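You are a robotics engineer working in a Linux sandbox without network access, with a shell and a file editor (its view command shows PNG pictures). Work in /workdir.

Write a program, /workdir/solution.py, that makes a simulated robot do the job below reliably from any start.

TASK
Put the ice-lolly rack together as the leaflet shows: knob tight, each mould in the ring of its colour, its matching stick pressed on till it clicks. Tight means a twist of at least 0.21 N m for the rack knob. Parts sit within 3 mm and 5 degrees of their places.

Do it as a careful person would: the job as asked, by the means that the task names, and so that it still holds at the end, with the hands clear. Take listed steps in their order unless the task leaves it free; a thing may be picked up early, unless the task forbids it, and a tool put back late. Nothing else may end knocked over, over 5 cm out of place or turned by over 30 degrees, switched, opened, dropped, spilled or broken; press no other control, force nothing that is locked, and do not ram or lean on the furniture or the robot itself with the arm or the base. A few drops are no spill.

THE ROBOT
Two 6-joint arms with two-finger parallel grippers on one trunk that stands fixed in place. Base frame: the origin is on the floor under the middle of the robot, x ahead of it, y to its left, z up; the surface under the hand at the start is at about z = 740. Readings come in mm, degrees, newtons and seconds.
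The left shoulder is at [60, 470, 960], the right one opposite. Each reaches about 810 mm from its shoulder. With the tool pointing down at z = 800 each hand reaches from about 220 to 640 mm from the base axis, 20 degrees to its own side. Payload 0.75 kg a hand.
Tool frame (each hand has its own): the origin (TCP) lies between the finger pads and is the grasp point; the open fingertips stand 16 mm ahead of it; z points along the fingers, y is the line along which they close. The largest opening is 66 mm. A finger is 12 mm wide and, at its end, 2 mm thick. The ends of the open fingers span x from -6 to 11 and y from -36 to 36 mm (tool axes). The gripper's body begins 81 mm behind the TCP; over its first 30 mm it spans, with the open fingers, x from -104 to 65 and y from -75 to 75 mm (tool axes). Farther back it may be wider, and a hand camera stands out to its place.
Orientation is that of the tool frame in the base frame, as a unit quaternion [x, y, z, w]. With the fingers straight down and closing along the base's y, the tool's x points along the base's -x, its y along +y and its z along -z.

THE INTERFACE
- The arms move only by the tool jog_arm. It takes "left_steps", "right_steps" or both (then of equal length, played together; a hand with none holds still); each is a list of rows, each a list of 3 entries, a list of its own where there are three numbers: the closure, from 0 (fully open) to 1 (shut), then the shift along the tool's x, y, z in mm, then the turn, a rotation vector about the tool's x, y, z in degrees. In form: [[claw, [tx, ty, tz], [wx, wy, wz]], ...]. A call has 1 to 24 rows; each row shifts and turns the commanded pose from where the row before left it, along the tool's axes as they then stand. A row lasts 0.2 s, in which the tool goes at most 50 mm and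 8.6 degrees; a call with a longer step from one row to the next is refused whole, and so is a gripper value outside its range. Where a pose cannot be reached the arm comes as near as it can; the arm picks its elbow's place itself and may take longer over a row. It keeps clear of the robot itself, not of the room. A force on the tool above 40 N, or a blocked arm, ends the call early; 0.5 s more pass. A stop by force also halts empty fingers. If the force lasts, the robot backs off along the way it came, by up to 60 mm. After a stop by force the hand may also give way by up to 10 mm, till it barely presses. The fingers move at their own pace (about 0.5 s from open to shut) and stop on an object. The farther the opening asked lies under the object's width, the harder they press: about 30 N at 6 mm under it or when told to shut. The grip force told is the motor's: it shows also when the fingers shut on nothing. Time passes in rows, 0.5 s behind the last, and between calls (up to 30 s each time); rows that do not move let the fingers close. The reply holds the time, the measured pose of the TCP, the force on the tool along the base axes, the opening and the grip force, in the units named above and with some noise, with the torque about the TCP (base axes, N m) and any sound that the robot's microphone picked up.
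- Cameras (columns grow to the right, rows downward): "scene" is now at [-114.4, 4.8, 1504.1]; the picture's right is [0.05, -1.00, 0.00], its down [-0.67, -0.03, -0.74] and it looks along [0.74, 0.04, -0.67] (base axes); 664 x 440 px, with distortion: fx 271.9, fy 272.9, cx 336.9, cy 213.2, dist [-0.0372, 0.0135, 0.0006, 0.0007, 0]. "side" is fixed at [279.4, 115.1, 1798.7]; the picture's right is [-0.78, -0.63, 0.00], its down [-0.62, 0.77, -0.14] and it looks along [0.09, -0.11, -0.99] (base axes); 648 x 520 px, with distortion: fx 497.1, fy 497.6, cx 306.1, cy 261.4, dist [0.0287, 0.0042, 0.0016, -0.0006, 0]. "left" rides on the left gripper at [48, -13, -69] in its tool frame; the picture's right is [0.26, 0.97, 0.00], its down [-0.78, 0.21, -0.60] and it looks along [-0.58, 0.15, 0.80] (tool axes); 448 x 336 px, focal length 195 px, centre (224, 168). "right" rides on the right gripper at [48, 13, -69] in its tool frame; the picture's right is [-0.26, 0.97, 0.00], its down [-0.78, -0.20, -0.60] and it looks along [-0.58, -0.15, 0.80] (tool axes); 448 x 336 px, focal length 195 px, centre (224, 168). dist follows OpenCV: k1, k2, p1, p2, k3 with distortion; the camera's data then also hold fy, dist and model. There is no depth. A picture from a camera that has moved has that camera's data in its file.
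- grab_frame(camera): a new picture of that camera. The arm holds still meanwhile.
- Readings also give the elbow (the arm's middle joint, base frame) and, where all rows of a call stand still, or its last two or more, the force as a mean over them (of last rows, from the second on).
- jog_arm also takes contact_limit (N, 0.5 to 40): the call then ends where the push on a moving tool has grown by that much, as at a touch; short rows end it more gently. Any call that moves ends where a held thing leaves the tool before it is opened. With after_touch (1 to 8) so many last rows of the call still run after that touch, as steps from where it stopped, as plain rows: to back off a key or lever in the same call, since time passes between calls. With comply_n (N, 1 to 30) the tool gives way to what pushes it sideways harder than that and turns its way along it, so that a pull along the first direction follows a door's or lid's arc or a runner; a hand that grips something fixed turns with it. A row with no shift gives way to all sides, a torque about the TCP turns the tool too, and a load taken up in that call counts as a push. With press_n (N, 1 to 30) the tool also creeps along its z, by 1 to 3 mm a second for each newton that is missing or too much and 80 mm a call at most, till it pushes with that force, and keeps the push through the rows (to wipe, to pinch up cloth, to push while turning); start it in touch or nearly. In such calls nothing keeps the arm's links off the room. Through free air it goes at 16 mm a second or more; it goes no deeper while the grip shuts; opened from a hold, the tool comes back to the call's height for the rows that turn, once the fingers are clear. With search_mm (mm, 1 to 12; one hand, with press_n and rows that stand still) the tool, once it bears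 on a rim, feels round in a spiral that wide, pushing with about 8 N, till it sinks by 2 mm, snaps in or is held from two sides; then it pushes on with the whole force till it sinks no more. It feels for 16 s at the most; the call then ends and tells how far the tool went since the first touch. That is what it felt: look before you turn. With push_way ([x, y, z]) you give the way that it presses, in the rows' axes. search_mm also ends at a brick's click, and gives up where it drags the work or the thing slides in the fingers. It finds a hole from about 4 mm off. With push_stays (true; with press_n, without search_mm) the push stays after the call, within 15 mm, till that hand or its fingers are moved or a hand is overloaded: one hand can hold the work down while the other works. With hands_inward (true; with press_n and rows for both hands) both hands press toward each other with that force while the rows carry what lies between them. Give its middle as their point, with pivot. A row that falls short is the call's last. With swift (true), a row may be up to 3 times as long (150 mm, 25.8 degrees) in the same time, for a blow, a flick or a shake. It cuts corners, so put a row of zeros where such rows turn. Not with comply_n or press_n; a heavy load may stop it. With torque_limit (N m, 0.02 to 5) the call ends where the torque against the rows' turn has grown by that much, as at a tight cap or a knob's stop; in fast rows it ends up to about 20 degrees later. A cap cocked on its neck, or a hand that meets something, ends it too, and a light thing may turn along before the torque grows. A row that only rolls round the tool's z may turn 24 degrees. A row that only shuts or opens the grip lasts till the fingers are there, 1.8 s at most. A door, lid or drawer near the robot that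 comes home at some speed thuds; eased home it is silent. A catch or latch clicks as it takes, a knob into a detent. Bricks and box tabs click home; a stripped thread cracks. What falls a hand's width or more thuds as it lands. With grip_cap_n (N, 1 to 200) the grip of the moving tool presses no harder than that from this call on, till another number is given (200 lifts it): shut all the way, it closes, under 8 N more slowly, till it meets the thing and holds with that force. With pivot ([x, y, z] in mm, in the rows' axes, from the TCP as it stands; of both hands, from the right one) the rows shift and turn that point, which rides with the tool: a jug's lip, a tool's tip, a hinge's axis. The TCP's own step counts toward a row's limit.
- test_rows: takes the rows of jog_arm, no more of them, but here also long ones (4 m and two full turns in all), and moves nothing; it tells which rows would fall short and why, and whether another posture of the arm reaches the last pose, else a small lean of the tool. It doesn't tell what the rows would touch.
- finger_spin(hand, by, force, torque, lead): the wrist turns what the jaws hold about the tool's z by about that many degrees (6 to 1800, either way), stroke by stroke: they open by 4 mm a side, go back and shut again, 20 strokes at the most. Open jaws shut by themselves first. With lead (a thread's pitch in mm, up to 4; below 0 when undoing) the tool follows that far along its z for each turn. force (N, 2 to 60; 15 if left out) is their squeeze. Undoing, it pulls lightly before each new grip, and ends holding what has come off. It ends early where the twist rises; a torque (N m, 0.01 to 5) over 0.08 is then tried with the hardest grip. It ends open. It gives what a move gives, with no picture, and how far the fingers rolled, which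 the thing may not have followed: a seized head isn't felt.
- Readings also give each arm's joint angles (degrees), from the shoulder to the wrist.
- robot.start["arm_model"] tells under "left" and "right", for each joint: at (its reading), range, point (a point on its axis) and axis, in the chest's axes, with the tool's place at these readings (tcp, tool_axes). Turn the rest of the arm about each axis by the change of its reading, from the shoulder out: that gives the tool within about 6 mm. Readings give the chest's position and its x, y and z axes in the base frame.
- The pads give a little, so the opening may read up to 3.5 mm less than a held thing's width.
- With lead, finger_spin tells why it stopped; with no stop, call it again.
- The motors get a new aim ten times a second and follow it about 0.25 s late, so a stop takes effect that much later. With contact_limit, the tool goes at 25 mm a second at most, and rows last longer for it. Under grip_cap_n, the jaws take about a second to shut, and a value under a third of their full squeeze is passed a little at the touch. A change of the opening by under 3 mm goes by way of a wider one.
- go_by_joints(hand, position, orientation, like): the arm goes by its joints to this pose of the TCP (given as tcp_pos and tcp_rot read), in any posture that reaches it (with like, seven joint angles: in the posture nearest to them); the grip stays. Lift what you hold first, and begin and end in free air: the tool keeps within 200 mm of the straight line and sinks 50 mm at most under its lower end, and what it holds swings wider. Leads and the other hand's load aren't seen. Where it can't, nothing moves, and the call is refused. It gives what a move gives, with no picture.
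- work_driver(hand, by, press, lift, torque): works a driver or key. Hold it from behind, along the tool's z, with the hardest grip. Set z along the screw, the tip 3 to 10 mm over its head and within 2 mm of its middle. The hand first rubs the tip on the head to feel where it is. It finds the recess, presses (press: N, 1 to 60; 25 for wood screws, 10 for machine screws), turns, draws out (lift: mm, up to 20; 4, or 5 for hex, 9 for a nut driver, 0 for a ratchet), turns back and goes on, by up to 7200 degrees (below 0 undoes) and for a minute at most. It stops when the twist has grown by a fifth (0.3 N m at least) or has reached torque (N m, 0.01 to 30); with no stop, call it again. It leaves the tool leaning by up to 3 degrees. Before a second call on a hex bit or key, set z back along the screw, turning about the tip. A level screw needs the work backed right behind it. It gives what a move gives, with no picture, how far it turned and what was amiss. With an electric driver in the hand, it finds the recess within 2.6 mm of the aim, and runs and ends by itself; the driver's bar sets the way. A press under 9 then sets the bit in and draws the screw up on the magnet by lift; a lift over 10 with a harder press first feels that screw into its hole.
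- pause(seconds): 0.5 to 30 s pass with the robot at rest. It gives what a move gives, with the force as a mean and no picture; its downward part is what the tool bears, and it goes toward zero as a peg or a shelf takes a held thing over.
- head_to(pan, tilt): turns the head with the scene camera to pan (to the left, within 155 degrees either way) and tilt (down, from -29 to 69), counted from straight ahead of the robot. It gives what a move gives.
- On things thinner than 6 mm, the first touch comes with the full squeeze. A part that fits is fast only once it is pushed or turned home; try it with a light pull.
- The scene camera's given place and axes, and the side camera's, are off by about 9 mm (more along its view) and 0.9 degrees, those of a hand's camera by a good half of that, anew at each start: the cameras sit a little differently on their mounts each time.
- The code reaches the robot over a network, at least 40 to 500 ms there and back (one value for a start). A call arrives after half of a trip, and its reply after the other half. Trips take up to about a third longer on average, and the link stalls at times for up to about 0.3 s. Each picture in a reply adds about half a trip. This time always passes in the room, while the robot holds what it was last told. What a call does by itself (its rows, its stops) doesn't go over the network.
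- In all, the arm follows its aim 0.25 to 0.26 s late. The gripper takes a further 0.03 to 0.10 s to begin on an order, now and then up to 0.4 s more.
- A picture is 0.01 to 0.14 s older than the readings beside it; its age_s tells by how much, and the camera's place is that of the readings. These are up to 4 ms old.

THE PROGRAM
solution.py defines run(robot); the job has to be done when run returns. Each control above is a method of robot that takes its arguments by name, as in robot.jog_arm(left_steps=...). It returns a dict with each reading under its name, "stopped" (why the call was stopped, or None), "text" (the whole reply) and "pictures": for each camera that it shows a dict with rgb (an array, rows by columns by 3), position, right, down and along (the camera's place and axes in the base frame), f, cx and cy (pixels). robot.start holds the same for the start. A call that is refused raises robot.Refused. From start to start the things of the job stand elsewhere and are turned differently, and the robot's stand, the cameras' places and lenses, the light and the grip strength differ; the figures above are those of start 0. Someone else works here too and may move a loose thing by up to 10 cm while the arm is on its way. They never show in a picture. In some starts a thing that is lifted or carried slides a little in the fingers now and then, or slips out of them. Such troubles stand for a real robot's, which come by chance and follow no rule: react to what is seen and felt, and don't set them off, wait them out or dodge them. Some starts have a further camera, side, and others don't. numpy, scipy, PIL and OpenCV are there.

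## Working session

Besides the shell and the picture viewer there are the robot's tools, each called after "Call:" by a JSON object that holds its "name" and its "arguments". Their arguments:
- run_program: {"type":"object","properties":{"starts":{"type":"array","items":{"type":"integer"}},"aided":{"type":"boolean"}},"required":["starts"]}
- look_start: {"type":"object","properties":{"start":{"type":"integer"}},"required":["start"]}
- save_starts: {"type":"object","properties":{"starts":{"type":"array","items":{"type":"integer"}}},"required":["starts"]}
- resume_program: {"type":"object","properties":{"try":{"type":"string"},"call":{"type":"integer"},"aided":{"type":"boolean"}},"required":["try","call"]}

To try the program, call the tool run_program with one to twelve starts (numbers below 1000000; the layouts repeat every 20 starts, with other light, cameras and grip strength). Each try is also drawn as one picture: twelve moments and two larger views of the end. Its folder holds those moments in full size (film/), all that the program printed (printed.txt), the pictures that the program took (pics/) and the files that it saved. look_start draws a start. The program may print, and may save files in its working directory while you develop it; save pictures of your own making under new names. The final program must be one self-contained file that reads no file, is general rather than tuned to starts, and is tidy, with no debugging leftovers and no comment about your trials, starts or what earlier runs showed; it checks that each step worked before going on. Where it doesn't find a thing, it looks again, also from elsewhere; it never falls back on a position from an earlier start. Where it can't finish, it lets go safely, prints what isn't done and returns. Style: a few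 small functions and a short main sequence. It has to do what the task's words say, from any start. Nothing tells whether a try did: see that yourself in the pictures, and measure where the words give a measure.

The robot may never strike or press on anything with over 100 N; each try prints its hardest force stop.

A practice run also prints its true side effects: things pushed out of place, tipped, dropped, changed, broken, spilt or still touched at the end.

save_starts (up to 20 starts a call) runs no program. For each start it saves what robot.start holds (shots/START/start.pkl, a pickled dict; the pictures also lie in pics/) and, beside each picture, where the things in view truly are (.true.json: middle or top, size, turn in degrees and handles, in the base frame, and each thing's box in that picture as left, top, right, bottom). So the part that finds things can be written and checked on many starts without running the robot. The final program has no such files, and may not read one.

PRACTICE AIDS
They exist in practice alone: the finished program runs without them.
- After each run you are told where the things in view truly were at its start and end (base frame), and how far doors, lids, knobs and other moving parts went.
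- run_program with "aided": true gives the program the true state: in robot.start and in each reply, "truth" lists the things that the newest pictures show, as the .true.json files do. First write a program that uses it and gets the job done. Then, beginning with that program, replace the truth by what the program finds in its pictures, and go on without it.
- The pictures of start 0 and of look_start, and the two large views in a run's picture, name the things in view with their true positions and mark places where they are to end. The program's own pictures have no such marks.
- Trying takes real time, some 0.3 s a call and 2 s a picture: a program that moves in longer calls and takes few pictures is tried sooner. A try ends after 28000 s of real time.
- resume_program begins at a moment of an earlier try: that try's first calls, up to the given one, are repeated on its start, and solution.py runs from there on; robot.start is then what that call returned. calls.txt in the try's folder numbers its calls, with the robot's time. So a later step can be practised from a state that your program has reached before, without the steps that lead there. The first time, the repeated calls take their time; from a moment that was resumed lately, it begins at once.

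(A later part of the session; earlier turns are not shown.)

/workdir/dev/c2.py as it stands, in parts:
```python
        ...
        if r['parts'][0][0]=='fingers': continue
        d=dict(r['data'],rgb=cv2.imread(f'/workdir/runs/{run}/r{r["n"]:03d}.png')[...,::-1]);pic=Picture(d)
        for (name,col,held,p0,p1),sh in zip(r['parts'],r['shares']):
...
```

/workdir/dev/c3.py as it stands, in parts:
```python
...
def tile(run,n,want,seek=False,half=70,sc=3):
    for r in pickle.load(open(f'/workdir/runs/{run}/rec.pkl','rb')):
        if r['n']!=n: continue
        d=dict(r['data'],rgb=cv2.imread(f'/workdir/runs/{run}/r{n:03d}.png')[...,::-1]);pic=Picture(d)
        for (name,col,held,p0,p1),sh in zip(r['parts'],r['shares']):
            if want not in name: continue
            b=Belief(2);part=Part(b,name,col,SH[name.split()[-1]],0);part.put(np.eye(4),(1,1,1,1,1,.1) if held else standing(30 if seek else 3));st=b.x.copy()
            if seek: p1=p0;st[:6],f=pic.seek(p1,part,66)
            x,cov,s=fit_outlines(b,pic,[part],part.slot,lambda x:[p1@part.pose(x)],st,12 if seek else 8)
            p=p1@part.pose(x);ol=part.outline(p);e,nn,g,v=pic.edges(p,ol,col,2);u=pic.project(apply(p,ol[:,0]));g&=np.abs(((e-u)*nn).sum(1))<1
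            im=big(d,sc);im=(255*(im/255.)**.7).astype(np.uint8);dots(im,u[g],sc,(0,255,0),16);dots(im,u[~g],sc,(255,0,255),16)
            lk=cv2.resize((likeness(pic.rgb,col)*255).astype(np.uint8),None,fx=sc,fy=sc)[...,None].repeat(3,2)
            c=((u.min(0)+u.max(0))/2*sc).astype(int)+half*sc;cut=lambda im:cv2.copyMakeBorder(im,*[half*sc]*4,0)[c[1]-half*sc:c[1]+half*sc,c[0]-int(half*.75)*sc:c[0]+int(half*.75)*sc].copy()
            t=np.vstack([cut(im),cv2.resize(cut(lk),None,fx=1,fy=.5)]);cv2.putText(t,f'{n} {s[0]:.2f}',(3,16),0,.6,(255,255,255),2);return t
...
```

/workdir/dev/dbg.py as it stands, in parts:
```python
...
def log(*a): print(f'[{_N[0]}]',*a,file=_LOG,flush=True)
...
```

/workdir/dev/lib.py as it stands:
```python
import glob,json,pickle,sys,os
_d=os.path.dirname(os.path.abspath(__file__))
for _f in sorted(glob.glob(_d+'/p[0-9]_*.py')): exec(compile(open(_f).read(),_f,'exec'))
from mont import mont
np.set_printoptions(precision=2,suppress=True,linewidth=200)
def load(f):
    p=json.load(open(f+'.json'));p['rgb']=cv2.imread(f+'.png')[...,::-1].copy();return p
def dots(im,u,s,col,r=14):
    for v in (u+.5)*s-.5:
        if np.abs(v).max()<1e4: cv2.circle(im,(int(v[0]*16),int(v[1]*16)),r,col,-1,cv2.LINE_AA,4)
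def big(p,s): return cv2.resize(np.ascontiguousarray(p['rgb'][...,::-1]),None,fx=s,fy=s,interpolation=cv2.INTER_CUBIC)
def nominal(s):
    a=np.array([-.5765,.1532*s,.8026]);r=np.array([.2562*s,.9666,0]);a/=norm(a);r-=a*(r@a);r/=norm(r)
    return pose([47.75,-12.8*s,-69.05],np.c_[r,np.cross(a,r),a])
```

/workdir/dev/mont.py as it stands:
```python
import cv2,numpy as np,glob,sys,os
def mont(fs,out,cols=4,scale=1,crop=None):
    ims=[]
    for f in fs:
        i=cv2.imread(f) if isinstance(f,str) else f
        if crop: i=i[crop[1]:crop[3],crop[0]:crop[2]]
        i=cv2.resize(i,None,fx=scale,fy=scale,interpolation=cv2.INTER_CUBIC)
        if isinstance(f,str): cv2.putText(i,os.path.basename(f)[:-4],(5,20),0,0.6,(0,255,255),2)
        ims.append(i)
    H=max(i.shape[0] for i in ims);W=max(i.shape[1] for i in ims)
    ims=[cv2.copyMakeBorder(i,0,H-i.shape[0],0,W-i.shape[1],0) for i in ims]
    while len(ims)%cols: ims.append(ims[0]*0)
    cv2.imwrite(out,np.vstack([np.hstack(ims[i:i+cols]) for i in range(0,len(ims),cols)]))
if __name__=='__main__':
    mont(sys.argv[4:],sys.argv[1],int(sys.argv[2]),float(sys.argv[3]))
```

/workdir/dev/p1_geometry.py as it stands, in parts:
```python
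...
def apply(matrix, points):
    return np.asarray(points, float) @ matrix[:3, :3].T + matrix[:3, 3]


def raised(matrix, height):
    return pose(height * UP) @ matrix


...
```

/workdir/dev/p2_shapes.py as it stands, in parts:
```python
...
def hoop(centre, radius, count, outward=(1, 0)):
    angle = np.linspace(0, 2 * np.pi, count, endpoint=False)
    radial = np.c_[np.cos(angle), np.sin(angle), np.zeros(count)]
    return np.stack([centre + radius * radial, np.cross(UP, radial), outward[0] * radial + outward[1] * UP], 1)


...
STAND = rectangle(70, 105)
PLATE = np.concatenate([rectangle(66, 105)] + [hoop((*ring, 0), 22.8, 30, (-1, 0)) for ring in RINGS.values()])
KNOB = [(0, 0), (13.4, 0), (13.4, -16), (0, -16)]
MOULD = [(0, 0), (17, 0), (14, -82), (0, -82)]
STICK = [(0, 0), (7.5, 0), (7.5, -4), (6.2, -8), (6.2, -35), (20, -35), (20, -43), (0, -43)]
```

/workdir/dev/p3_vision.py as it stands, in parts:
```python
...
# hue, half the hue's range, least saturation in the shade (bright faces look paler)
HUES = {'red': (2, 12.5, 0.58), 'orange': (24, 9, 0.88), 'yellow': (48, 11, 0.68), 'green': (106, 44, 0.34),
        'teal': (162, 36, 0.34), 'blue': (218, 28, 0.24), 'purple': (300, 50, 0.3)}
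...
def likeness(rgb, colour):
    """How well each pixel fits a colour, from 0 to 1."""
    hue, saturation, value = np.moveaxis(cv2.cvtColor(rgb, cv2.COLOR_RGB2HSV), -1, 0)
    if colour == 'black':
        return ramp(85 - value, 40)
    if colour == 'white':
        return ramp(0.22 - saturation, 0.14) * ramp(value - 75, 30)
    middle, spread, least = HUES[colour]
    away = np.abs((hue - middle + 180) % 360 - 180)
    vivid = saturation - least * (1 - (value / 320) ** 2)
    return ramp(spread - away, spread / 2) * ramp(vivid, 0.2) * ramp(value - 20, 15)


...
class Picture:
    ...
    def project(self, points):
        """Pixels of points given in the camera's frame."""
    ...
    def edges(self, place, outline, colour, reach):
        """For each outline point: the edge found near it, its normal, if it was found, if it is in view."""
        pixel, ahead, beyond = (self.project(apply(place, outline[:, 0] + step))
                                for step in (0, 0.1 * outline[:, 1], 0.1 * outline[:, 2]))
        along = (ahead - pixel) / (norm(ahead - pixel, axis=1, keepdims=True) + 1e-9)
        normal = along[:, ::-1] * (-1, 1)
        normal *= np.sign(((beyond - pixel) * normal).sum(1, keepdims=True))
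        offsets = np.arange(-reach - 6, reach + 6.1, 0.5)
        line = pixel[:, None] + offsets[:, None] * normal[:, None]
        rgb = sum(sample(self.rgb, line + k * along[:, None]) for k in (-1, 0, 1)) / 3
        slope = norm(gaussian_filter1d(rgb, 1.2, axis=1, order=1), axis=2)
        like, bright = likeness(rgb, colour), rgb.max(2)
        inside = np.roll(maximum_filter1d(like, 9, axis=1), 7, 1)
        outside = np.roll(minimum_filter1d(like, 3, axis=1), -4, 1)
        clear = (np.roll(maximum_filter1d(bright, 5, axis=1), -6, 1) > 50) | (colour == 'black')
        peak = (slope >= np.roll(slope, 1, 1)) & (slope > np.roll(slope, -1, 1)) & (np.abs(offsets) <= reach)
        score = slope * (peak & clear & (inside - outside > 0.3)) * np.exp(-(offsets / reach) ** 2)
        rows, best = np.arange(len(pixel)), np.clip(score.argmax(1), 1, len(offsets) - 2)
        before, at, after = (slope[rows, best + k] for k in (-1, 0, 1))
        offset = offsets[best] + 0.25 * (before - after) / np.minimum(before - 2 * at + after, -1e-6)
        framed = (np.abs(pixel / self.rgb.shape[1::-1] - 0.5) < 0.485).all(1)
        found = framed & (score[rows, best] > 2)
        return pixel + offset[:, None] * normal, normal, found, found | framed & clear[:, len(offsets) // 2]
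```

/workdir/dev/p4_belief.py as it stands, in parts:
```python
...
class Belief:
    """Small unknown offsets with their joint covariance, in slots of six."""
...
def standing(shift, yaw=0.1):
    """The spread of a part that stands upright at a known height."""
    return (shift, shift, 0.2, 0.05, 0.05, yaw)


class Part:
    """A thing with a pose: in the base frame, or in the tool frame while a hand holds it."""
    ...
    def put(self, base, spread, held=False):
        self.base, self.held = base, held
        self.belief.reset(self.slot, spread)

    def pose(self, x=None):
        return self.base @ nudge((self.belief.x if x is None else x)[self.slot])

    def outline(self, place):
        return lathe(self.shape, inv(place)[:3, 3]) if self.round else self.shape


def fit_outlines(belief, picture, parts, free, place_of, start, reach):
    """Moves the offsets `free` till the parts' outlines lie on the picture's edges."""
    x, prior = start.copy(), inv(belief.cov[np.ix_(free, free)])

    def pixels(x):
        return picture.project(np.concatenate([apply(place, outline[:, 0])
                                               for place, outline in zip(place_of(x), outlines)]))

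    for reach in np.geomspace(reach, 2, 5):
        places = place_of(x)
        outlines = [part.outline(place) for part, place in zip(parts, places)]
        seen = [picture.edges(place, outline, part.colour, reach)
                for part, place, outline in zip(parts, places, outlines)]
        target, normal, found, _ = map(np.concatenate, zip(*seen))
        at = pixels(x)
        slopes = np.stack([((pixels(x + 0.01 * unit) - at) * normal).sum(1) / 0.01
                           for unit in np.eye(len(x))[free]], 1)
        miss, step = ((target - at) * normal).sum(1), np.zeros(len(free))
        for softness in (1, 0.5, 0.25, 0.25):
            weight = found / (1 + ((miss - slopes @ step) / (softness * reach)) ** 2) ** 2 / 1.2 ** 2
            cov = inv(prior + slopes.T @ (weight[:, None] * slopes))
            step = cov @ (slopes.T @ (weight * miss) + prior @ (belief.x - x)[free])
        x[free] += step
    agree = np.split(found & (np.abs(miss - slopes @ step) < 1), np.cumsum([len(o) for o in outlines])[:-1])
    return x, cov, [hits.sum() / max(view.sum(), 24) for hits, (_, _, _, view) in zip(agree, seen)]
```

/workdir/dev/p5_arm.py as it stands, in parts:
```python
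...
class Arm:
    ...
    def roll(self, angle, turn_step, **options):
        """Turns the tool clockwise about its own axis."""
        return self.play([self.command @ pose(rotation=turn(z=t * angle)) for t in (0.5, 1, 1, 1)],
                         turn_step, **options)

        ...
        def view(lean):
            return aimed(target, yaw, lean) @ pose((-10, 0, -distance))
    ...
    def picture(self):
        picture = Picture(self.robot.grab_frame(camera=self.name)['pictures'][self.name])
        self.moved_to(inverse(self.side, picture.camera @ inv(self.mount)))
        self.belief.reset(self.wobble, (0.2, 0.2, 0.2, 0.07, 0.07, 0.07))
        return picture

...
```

View /workdir/v/a.png

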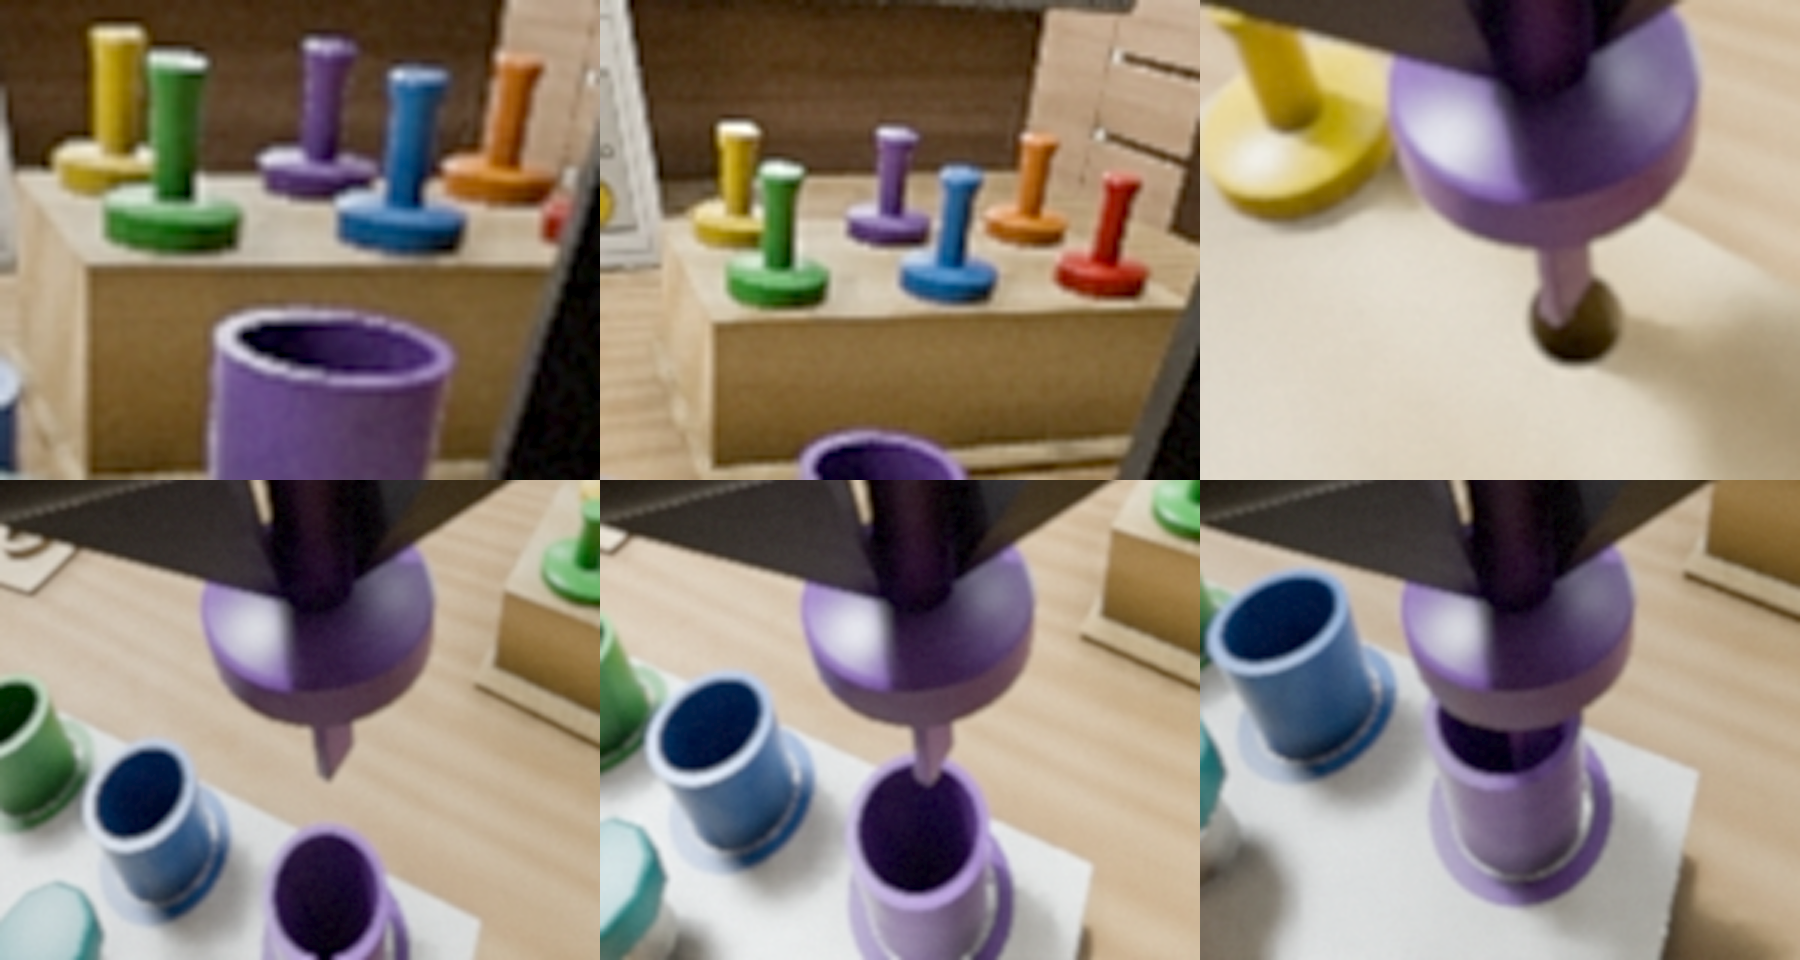

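```bash
cd /workdir/dev; python3 - <<'E'
def sub(f,*pairs):
    s=open(f).read()
    for a,b in pairs:
        assert s.count(a)==1,(f,a,s.count(a))
        s=s.replace(a,b)
    open(f,'w').write(s)
sub('p3_vision.py',("'red': (2, 12.5, 0.58), 'orange': (24, 9, 0.88)","'red': (4, 13.5, 0.58), 'orange': (25, 8, 0.86)"),
("""    if colour == 'white':""","""    if colour == 'hollow':
        return -np.log(value + 10)
    if colour == 'white':"""),
("""        clear = (np.roll(maximum_filter1d(bright, 5, axis=1), -6, 1) > 50) | (colour == 'black')
""","""        clear = (np.roll(maximum_filter1d(bright, 5, axis=1), -6, 1) > 50) | (colour in ('black', 'hollow'))
"""))
open('p3_vision.py','a').write('''
    def trace(self, place, part, reach):
        """All of a part's outline points, followed by what edges() tells of them."""
        features = [(part.outline(place), part.colour)] + [(MOUTH, 'hollow')] * (part.shape is MOULD)
        found = [(outline[:, 0], *self.edges(place, outline, colour, reach)) for outline, colour in features]
        return [np.concatenate(column) for column in zip(*found)]
''')
sub('p2_shapes.py',("STICK = [","MOUTH = hoop((0, 0, 0), 14.5, 36)\nSTICK = ["))
s=open('p4_belief.py').read()
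s=s[:s.index('def fit_outlines')]+'''def fit_outlines(belief, picture, free, parts, places_at, start, reach):
    """Moves the offsets `free` till the parts' outlines lie on the picture's edges.

    Returns the offsets, their covariance and the share of each outline that fits.
    """
    x, prior = start.copy(), inv(belief.cov[np.ix_(free, free)])

    def pixels(x):
        return picture.project(np.concatenate([apply(*pair) for pair in zip(places_at(x), points)]))

    for reach in np.geomspace(reach, 2, 5):
        points, *seen, in_view = zip(*[picture.trace(*pair, reach) for pair in zip(places_at(x), parts)])
        target, normal, found = map(np.concatenate, seen)
        at = pixels(x)
        slopes = np.stack([((pixels(x + 0.01 * unit) - at) * normal).sum(1) / 0.01
                           for unit in np.eye(len(x))[free]], 1)
        miss, step = ((target - at) * normal).sum(1), np.zeros(len(free))
        for softness in (1, 0.5, 0.25, 0.25):
            weight = found / (1 + ((miss - slopes @ step) / (softness * reach)) ** 2) ** 2 / 1.2 ** 2
            cov = inv(prior + slopes.T @ (weight[:, None] * slopes))
            step = cov @ (slopes.T @ (weight * miss) + prior @ (belief.x - x)[free])
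        x[free] += step
    fitting = np.split(found & (np.abs(miss - slopes @ step) < 1), np.cumsum([len(p) for p in points])[:-1])
    return x, cov, [hits.sum() / max(view.sum(), 24) for hits, view in zip(fitting, in_view)]
'''
open('p4_belief.py','w').write(s)
E
cat > c4.py <<'E'
from lib import *
import collections
SH={'mould':MOULD,'stick':STICK,'knob':KNOB,'plate':PLATE,'stand':STAND}
res=collections.defaultdict(list)
for run in sys.argv[1:]:
    for r in pickle.load(open(f'/workdir/runs/{run}/rec.pkl','rb')):
        d=None
        for (name,col,held,p0,p1),sh in zip(r['parts'],r['shares']):
            if 'mould' not in name: continue
            d=dict(r['data'],rgb=cv2.imread(f'/workdir/runs/{run}/r{r["n"]:03d}.png')[...,::-1]);pic=Picture(d)
            b=Belief(2);part=Part(b,name,col,MOULD,0);part.put(np.eye(4),(1,1,1,1,1,.1) if held else standing(3))
            drops=np.arange(-6,20.1,1);h=[pic.trace(raised(np.eye(4),0)@p1@pose((0,0,-z)),part,1.5)[3].mean() for z in drops]
            z=drops[np.argmax(h)] if held else 0;p=p1@pose((0,0,-z))
            x,cov,s=fit_outlines(b,pic,part.slot,[part],lambda x:[p@part.pose(x)],b.x,8)
            p=p@part.pose(x);e,n,f,v=pic.edges(p,MOUTH,'hollow',3);u=pic.project(apply(p,MOUTH[:,0]));mm=((e-u)*n).sum(1)[f]*p[2,3]/195
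            if held: print(run,r['n'],name,'old %.2f new %.2f'%(sh,s[0]),'drop',z,'h0 %.2f hb %.2f'%(h[6],max(h)),x[:5].round(1),'mouth',f.sum(),np.median(mm).round(2)) if abs(z)>0 or s[0]<.45 else 0
            res[name+'*'*held].append((sh,s[0],norm(x[:3]),f.sum(),np.median(mm)))
for k,v in sorted(res.items()):
    v=np.array(v);print(f'{k:16s} n={len(v):2d} old {np.percentile(v[:,0],[0,50])} new {np.percentile(v[:,1],[0,50])} shift {np.percentile(v[:,2],[50,100])} mouth',np.median(v[:,3:],0))
E
python3 c4.py 013_start6 013_start10
```

```text
013_start6 206 purple mould old 0.38 new 0.57 drop -1.0 h0 0.45 hb 0.46 [ 0.4 -0.4 -1.   0.4  1. ] mouth 36 -0.14
013_start6 250 green mould old 0.78 new 0.73 drop -1.0 h0 0.71 hb 0.77 [-0.1  0.1 -0.3  0.   0. ] mouth 36 0.06
013_start6 278 yellow mould old 0.69 new 0.73 drop -1.0 h0 0.62 hb 0.68 [ 0.5 -0.4 -0.9  0.3  0.4] mouth 36 -0.11
013_start6 282 yellow mould old 0.57 new 0.73 drop -2.0 h0 0.59 hb 0.70 [ 0.5 -0.4 -0.9  0.4  0.5] mouth 36 -0.15
013_start6 285 yellow mould old 0.53 new 0.76 drop -2.0 h0 0.50 hb 0.72 [ 0.6 -0.5 -0.6  0.4  0.4] mouth 36 -0.19
013_start6 290 yellow mould old 0.46 new 0.68 drop -2.0 h0 0.29 hb 0.46 [ 0.5 -0.4 -0.5  0.4  1. ] mouth 36 -0.12
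013_start6 310 orange mould old 0.54 new 0.69 drop 2.0 h0 0.41 hb 0.62 [ 0.4 -0.2 -0.5  0.3  0.7] mouth 36 -0.09
013_start6 313 orange mould old 0.47 new 0.76 drop 2.0 h0 0.50 hb 0.72 [ 0.4 -0.2 -0.4  0.7  0.4] mouth 36 -0.15
013_start6 318 orange mould old 0.31 new 0.69 drop 2.0 h0 0.29 hb 0.48 [ 0.5 -0.3 -0.4  0.5  0.8] mouth 36 -0.09
013_start6 320 orange mould old 0.51 new 0.70 drop 1.0 h0 0.51 hb 0.62 [ 0.4 -0.3 -0.8  0.3  0.3] mouth 36 -0.17
013_start6 323 orange mould old 0.51 new 0.67 drop 2.0 h0 0.53 hb 0.70 [ 0.6 -0.4 -0.3  0.2 -0.1] mouth 36 -0.24
013_start6 328 orange mould old 0.21 new 0.24 drop 1.0 h0 0.20 hb 0.25 [-0.3  0.2 -0.5  0.3  0. ] mouth 20 -0.37
013_start6 328 orange mould old 0.43 new 0.36 drop -3.0 h0 0.26 hb 0.35 [-0.1 -0.2  0.1  0.4  0.3] mouth 23 -0.0
013_start6 344 red mould old 0.62 new 0.64 drop -1.0 h0 0.62 hb 0.67 [-0.2 -0.1 -0.7  0.2  0.1] mouth 35 0.07
013_start6 356 red mould old 0.30 new 0.73 drop -1.0 h0 0.41 hb 0.47 [ 0.1 -0.  -0.3 -0.1  0.3] mouth 36 -0.01
013_start10 188 purple mould old 0.53 new 0.64 drop -1.0 h0 0.70 hb 0.72 [ 0.5 -0.3 -0.6  0.4  0.3] mouth 36 -0.14
013_start10 191 purple mould old 0.62 new 0.68 drop -1.0 h0 0.73 hb 0.76 [ 0.4 -0.1 -0.4  1.1  1.3] mouth 36 -0.06
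013_start10 196 purple mould old 0.31 new 0.53 drop -1.0 h0 0.40 hb 0.40 [ 0.6 -0.2 -0.6  0.8  0.8] mouth 36 -0.08
013_start10 240 green mould old 0.57 new 0.61 drop -1.0 h0 0.68 hb 0.75 [-0.3 -0.2  0.1  0.1 -0.3] mouth 36 0.02
013_start10 247 green mould old 0.64 new 0.63 drop -1.0 h0 0.62 hb 0.69 [ 0.1 -0.4 -0.5  0.5  0.2] mouth 36 -0.07
013_start10 252 green mould old 0.33 new 0.48 drop -1.0 h0 0.41 hb 0.42 [ 0.  -0.2 -0.4  0.9  0.3] mouth 36 0.04
013_start10 268 yellow mould old 0.74 new 0.75 drop -1.0 h0 0.67 hb 0.70 [ 0.5 -0.4 -0.8  0.4  0.5] mouth 36 -0.11
013_start10 328 red mould old 0.57 new 0.70 drop -1.0 h0 0.69 hb 0.70 [ 0.3 -0.2 -0.3  0.2 -0.1] mouth 36 -0.02
013_start10 331 red mould old 0.52 new 0.69 drop -2.0 h0 0.55 hb 0.70 [ 0.5 -0.2 -0.8  0.3  0.2] mouth 36 -0.12
013_start10 336 red mould old 0.29 new 0.60 drop -2.0 h0 0.30 hb 0.43 [ 0.3  0.  -0.6  0.5  0.8] mouth 36 -0.05
blue mould       n=10 old [0.38 0.47] new [0.45 0.59] shift [0.08 1.13] mouth [36.    0.17]
blue mould*      n= 8 old [0.24 0.53] new [0.47 0.62] shift [0.35 0.86] mouth [36.    0.07]
green mould      n=10 old [0.46 0.59] new [0.56 0.7 ] shift [0.16 3.33] mouth [36.    0.17]
green mould*     n= 8 old [0.3  0.53] new [0.48 0.63] shift [0.44 0.69] mouth [36.   -0.01]
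orange mould     n= 8 old [0.42 0.72] new [0.48 0.8 ] shift [0.27 1.27] mouth [36.    0.05]
orange mould*    n=12 old [0.21 0.51] new [0.24 0.7 ] shift [0.7 1.1] mouth [36.   -0.09]
purple mould     n=10 old [0.29 0.5 ] new [0.35 0.62] shift [0.18 4.  ] mouth [36.    0.13]
purple mould*    n= 8 old [0.31 0.55] new [0.53 0.66] shift [0.76 1.16] mouth [36.   -0.08]
red mould        n= 8 old [0.5  0.58] new [0.43 0.65] shift [0.06 1.3 ] mouth [36.    0.24]
red mould*       n= 8 old [0.29 0.55] new [0.6  0.69] shift [0.44 0.97] mouth [36.   -0.02]
yellow mould     n= 8 old [0.48 0.68] new [0.63 0.74] shift [0.61 3.23] mouth [36.   -0.02]
yellow mould*    n= 8 old [0.38 0.52] new [0.63 0.71] shift [0.91 1.11] mouth [36.   -0.12]
```

```bash
cd /workdir/dev; grep -n "MOUTH\|hollow" p*.py; grep -n "fit_outlines" *.py | cut -c1-140; grep -n "def " p5_arm.py | cut -c1-100
```

```text
p2_shapes.py:65:MOUTH = hoop((0, 0, 0), 14.5, 36)
p3_vision.py:18:    if colour == 'hollow':
p3_vision.py:81:        clear = (np.roll(maximum_filter1d(bright, 5, axis=1), -6, 1) > 50) | (colour in ('black', 'hollow'))
p3_vision.py:94:        features = [(part.outline(place), part.colour)] + [(MOUTH, 'hollow')] * (part.shape is MOULD)
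c2.py:12:            x,cov,s=fit_outlines(b,pic,[part],part.slot,lambda x:[p1@part.pose(x)],b.x,8)
c3.py:11:            x,cov,s=fit_outlines(b,pic,[part],part.slot,lambda x:[p1@part.pose(x)],st,12 if seek else 8)
c4.py:14:            x,cov,s=fit_outlines(b,pic,part.slot,[part],lambda x:[p@part.pose(x)],b.x,8)
dbg.py:27:_fit=fit_outlines
dbg.py:28:def fit_outlines(belief,picture,parts,free,place_of,start,reach):
g12.py:31:    x,cov,fr=fit_outlines(B,pic,ps,free,place_of,x0,14)
g14.py:10:    free=np.r_[a.lens,a.wobble];x,cov,f=fit_outlines(B,pic,[own],free,lambda x:a.places([own],x),st,12)
p4_belief.py:56:def fit_outlines(belief, picture, free, parts, places_at, start, reach):
p5_arm.py:170:            x, cov, shares = fit_outlines(self.belief, picture, parts, free,
9:def between(start, end, step, turn_step):
19:    def __init__(self, robot, name, belief):
32:    def reading(self):
36:    def tool(self):
40:    def width(self):
43:    def twist(self):
47:    def note(self, reply):
52:    def moved_to(self, q):
56:    def play(self, commands, turn_step=8, **options):
71:    def load(self, q):
75:    def lag_at(self, q, way):
79:    def joints(self, tool):
82:    def move(self, *goals, step=25, free=True):
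100:    def rise(self, height=SAFE_HEIGHT):
109:    def travel(self, goal):
119:    def park(self):
122:    def grip(self, width):
126:    def roll(self, angle, turn_step, **options):
131:    def bear_down(self, force):
138:    def press(self, force, rows):
141:    def least_lean(self, least, poses):
148:    def viewpoint(self, target, yaw, distance):
149:        def view(lean):
153:    def picture(self):
159:    def places(self, parts, x):
165:    def track(self, picture, parts, start=None, reach=8, least=0.22):
179:    def spot(self, picture, part, span, swing=9):
187:    def calibrate(self):
```

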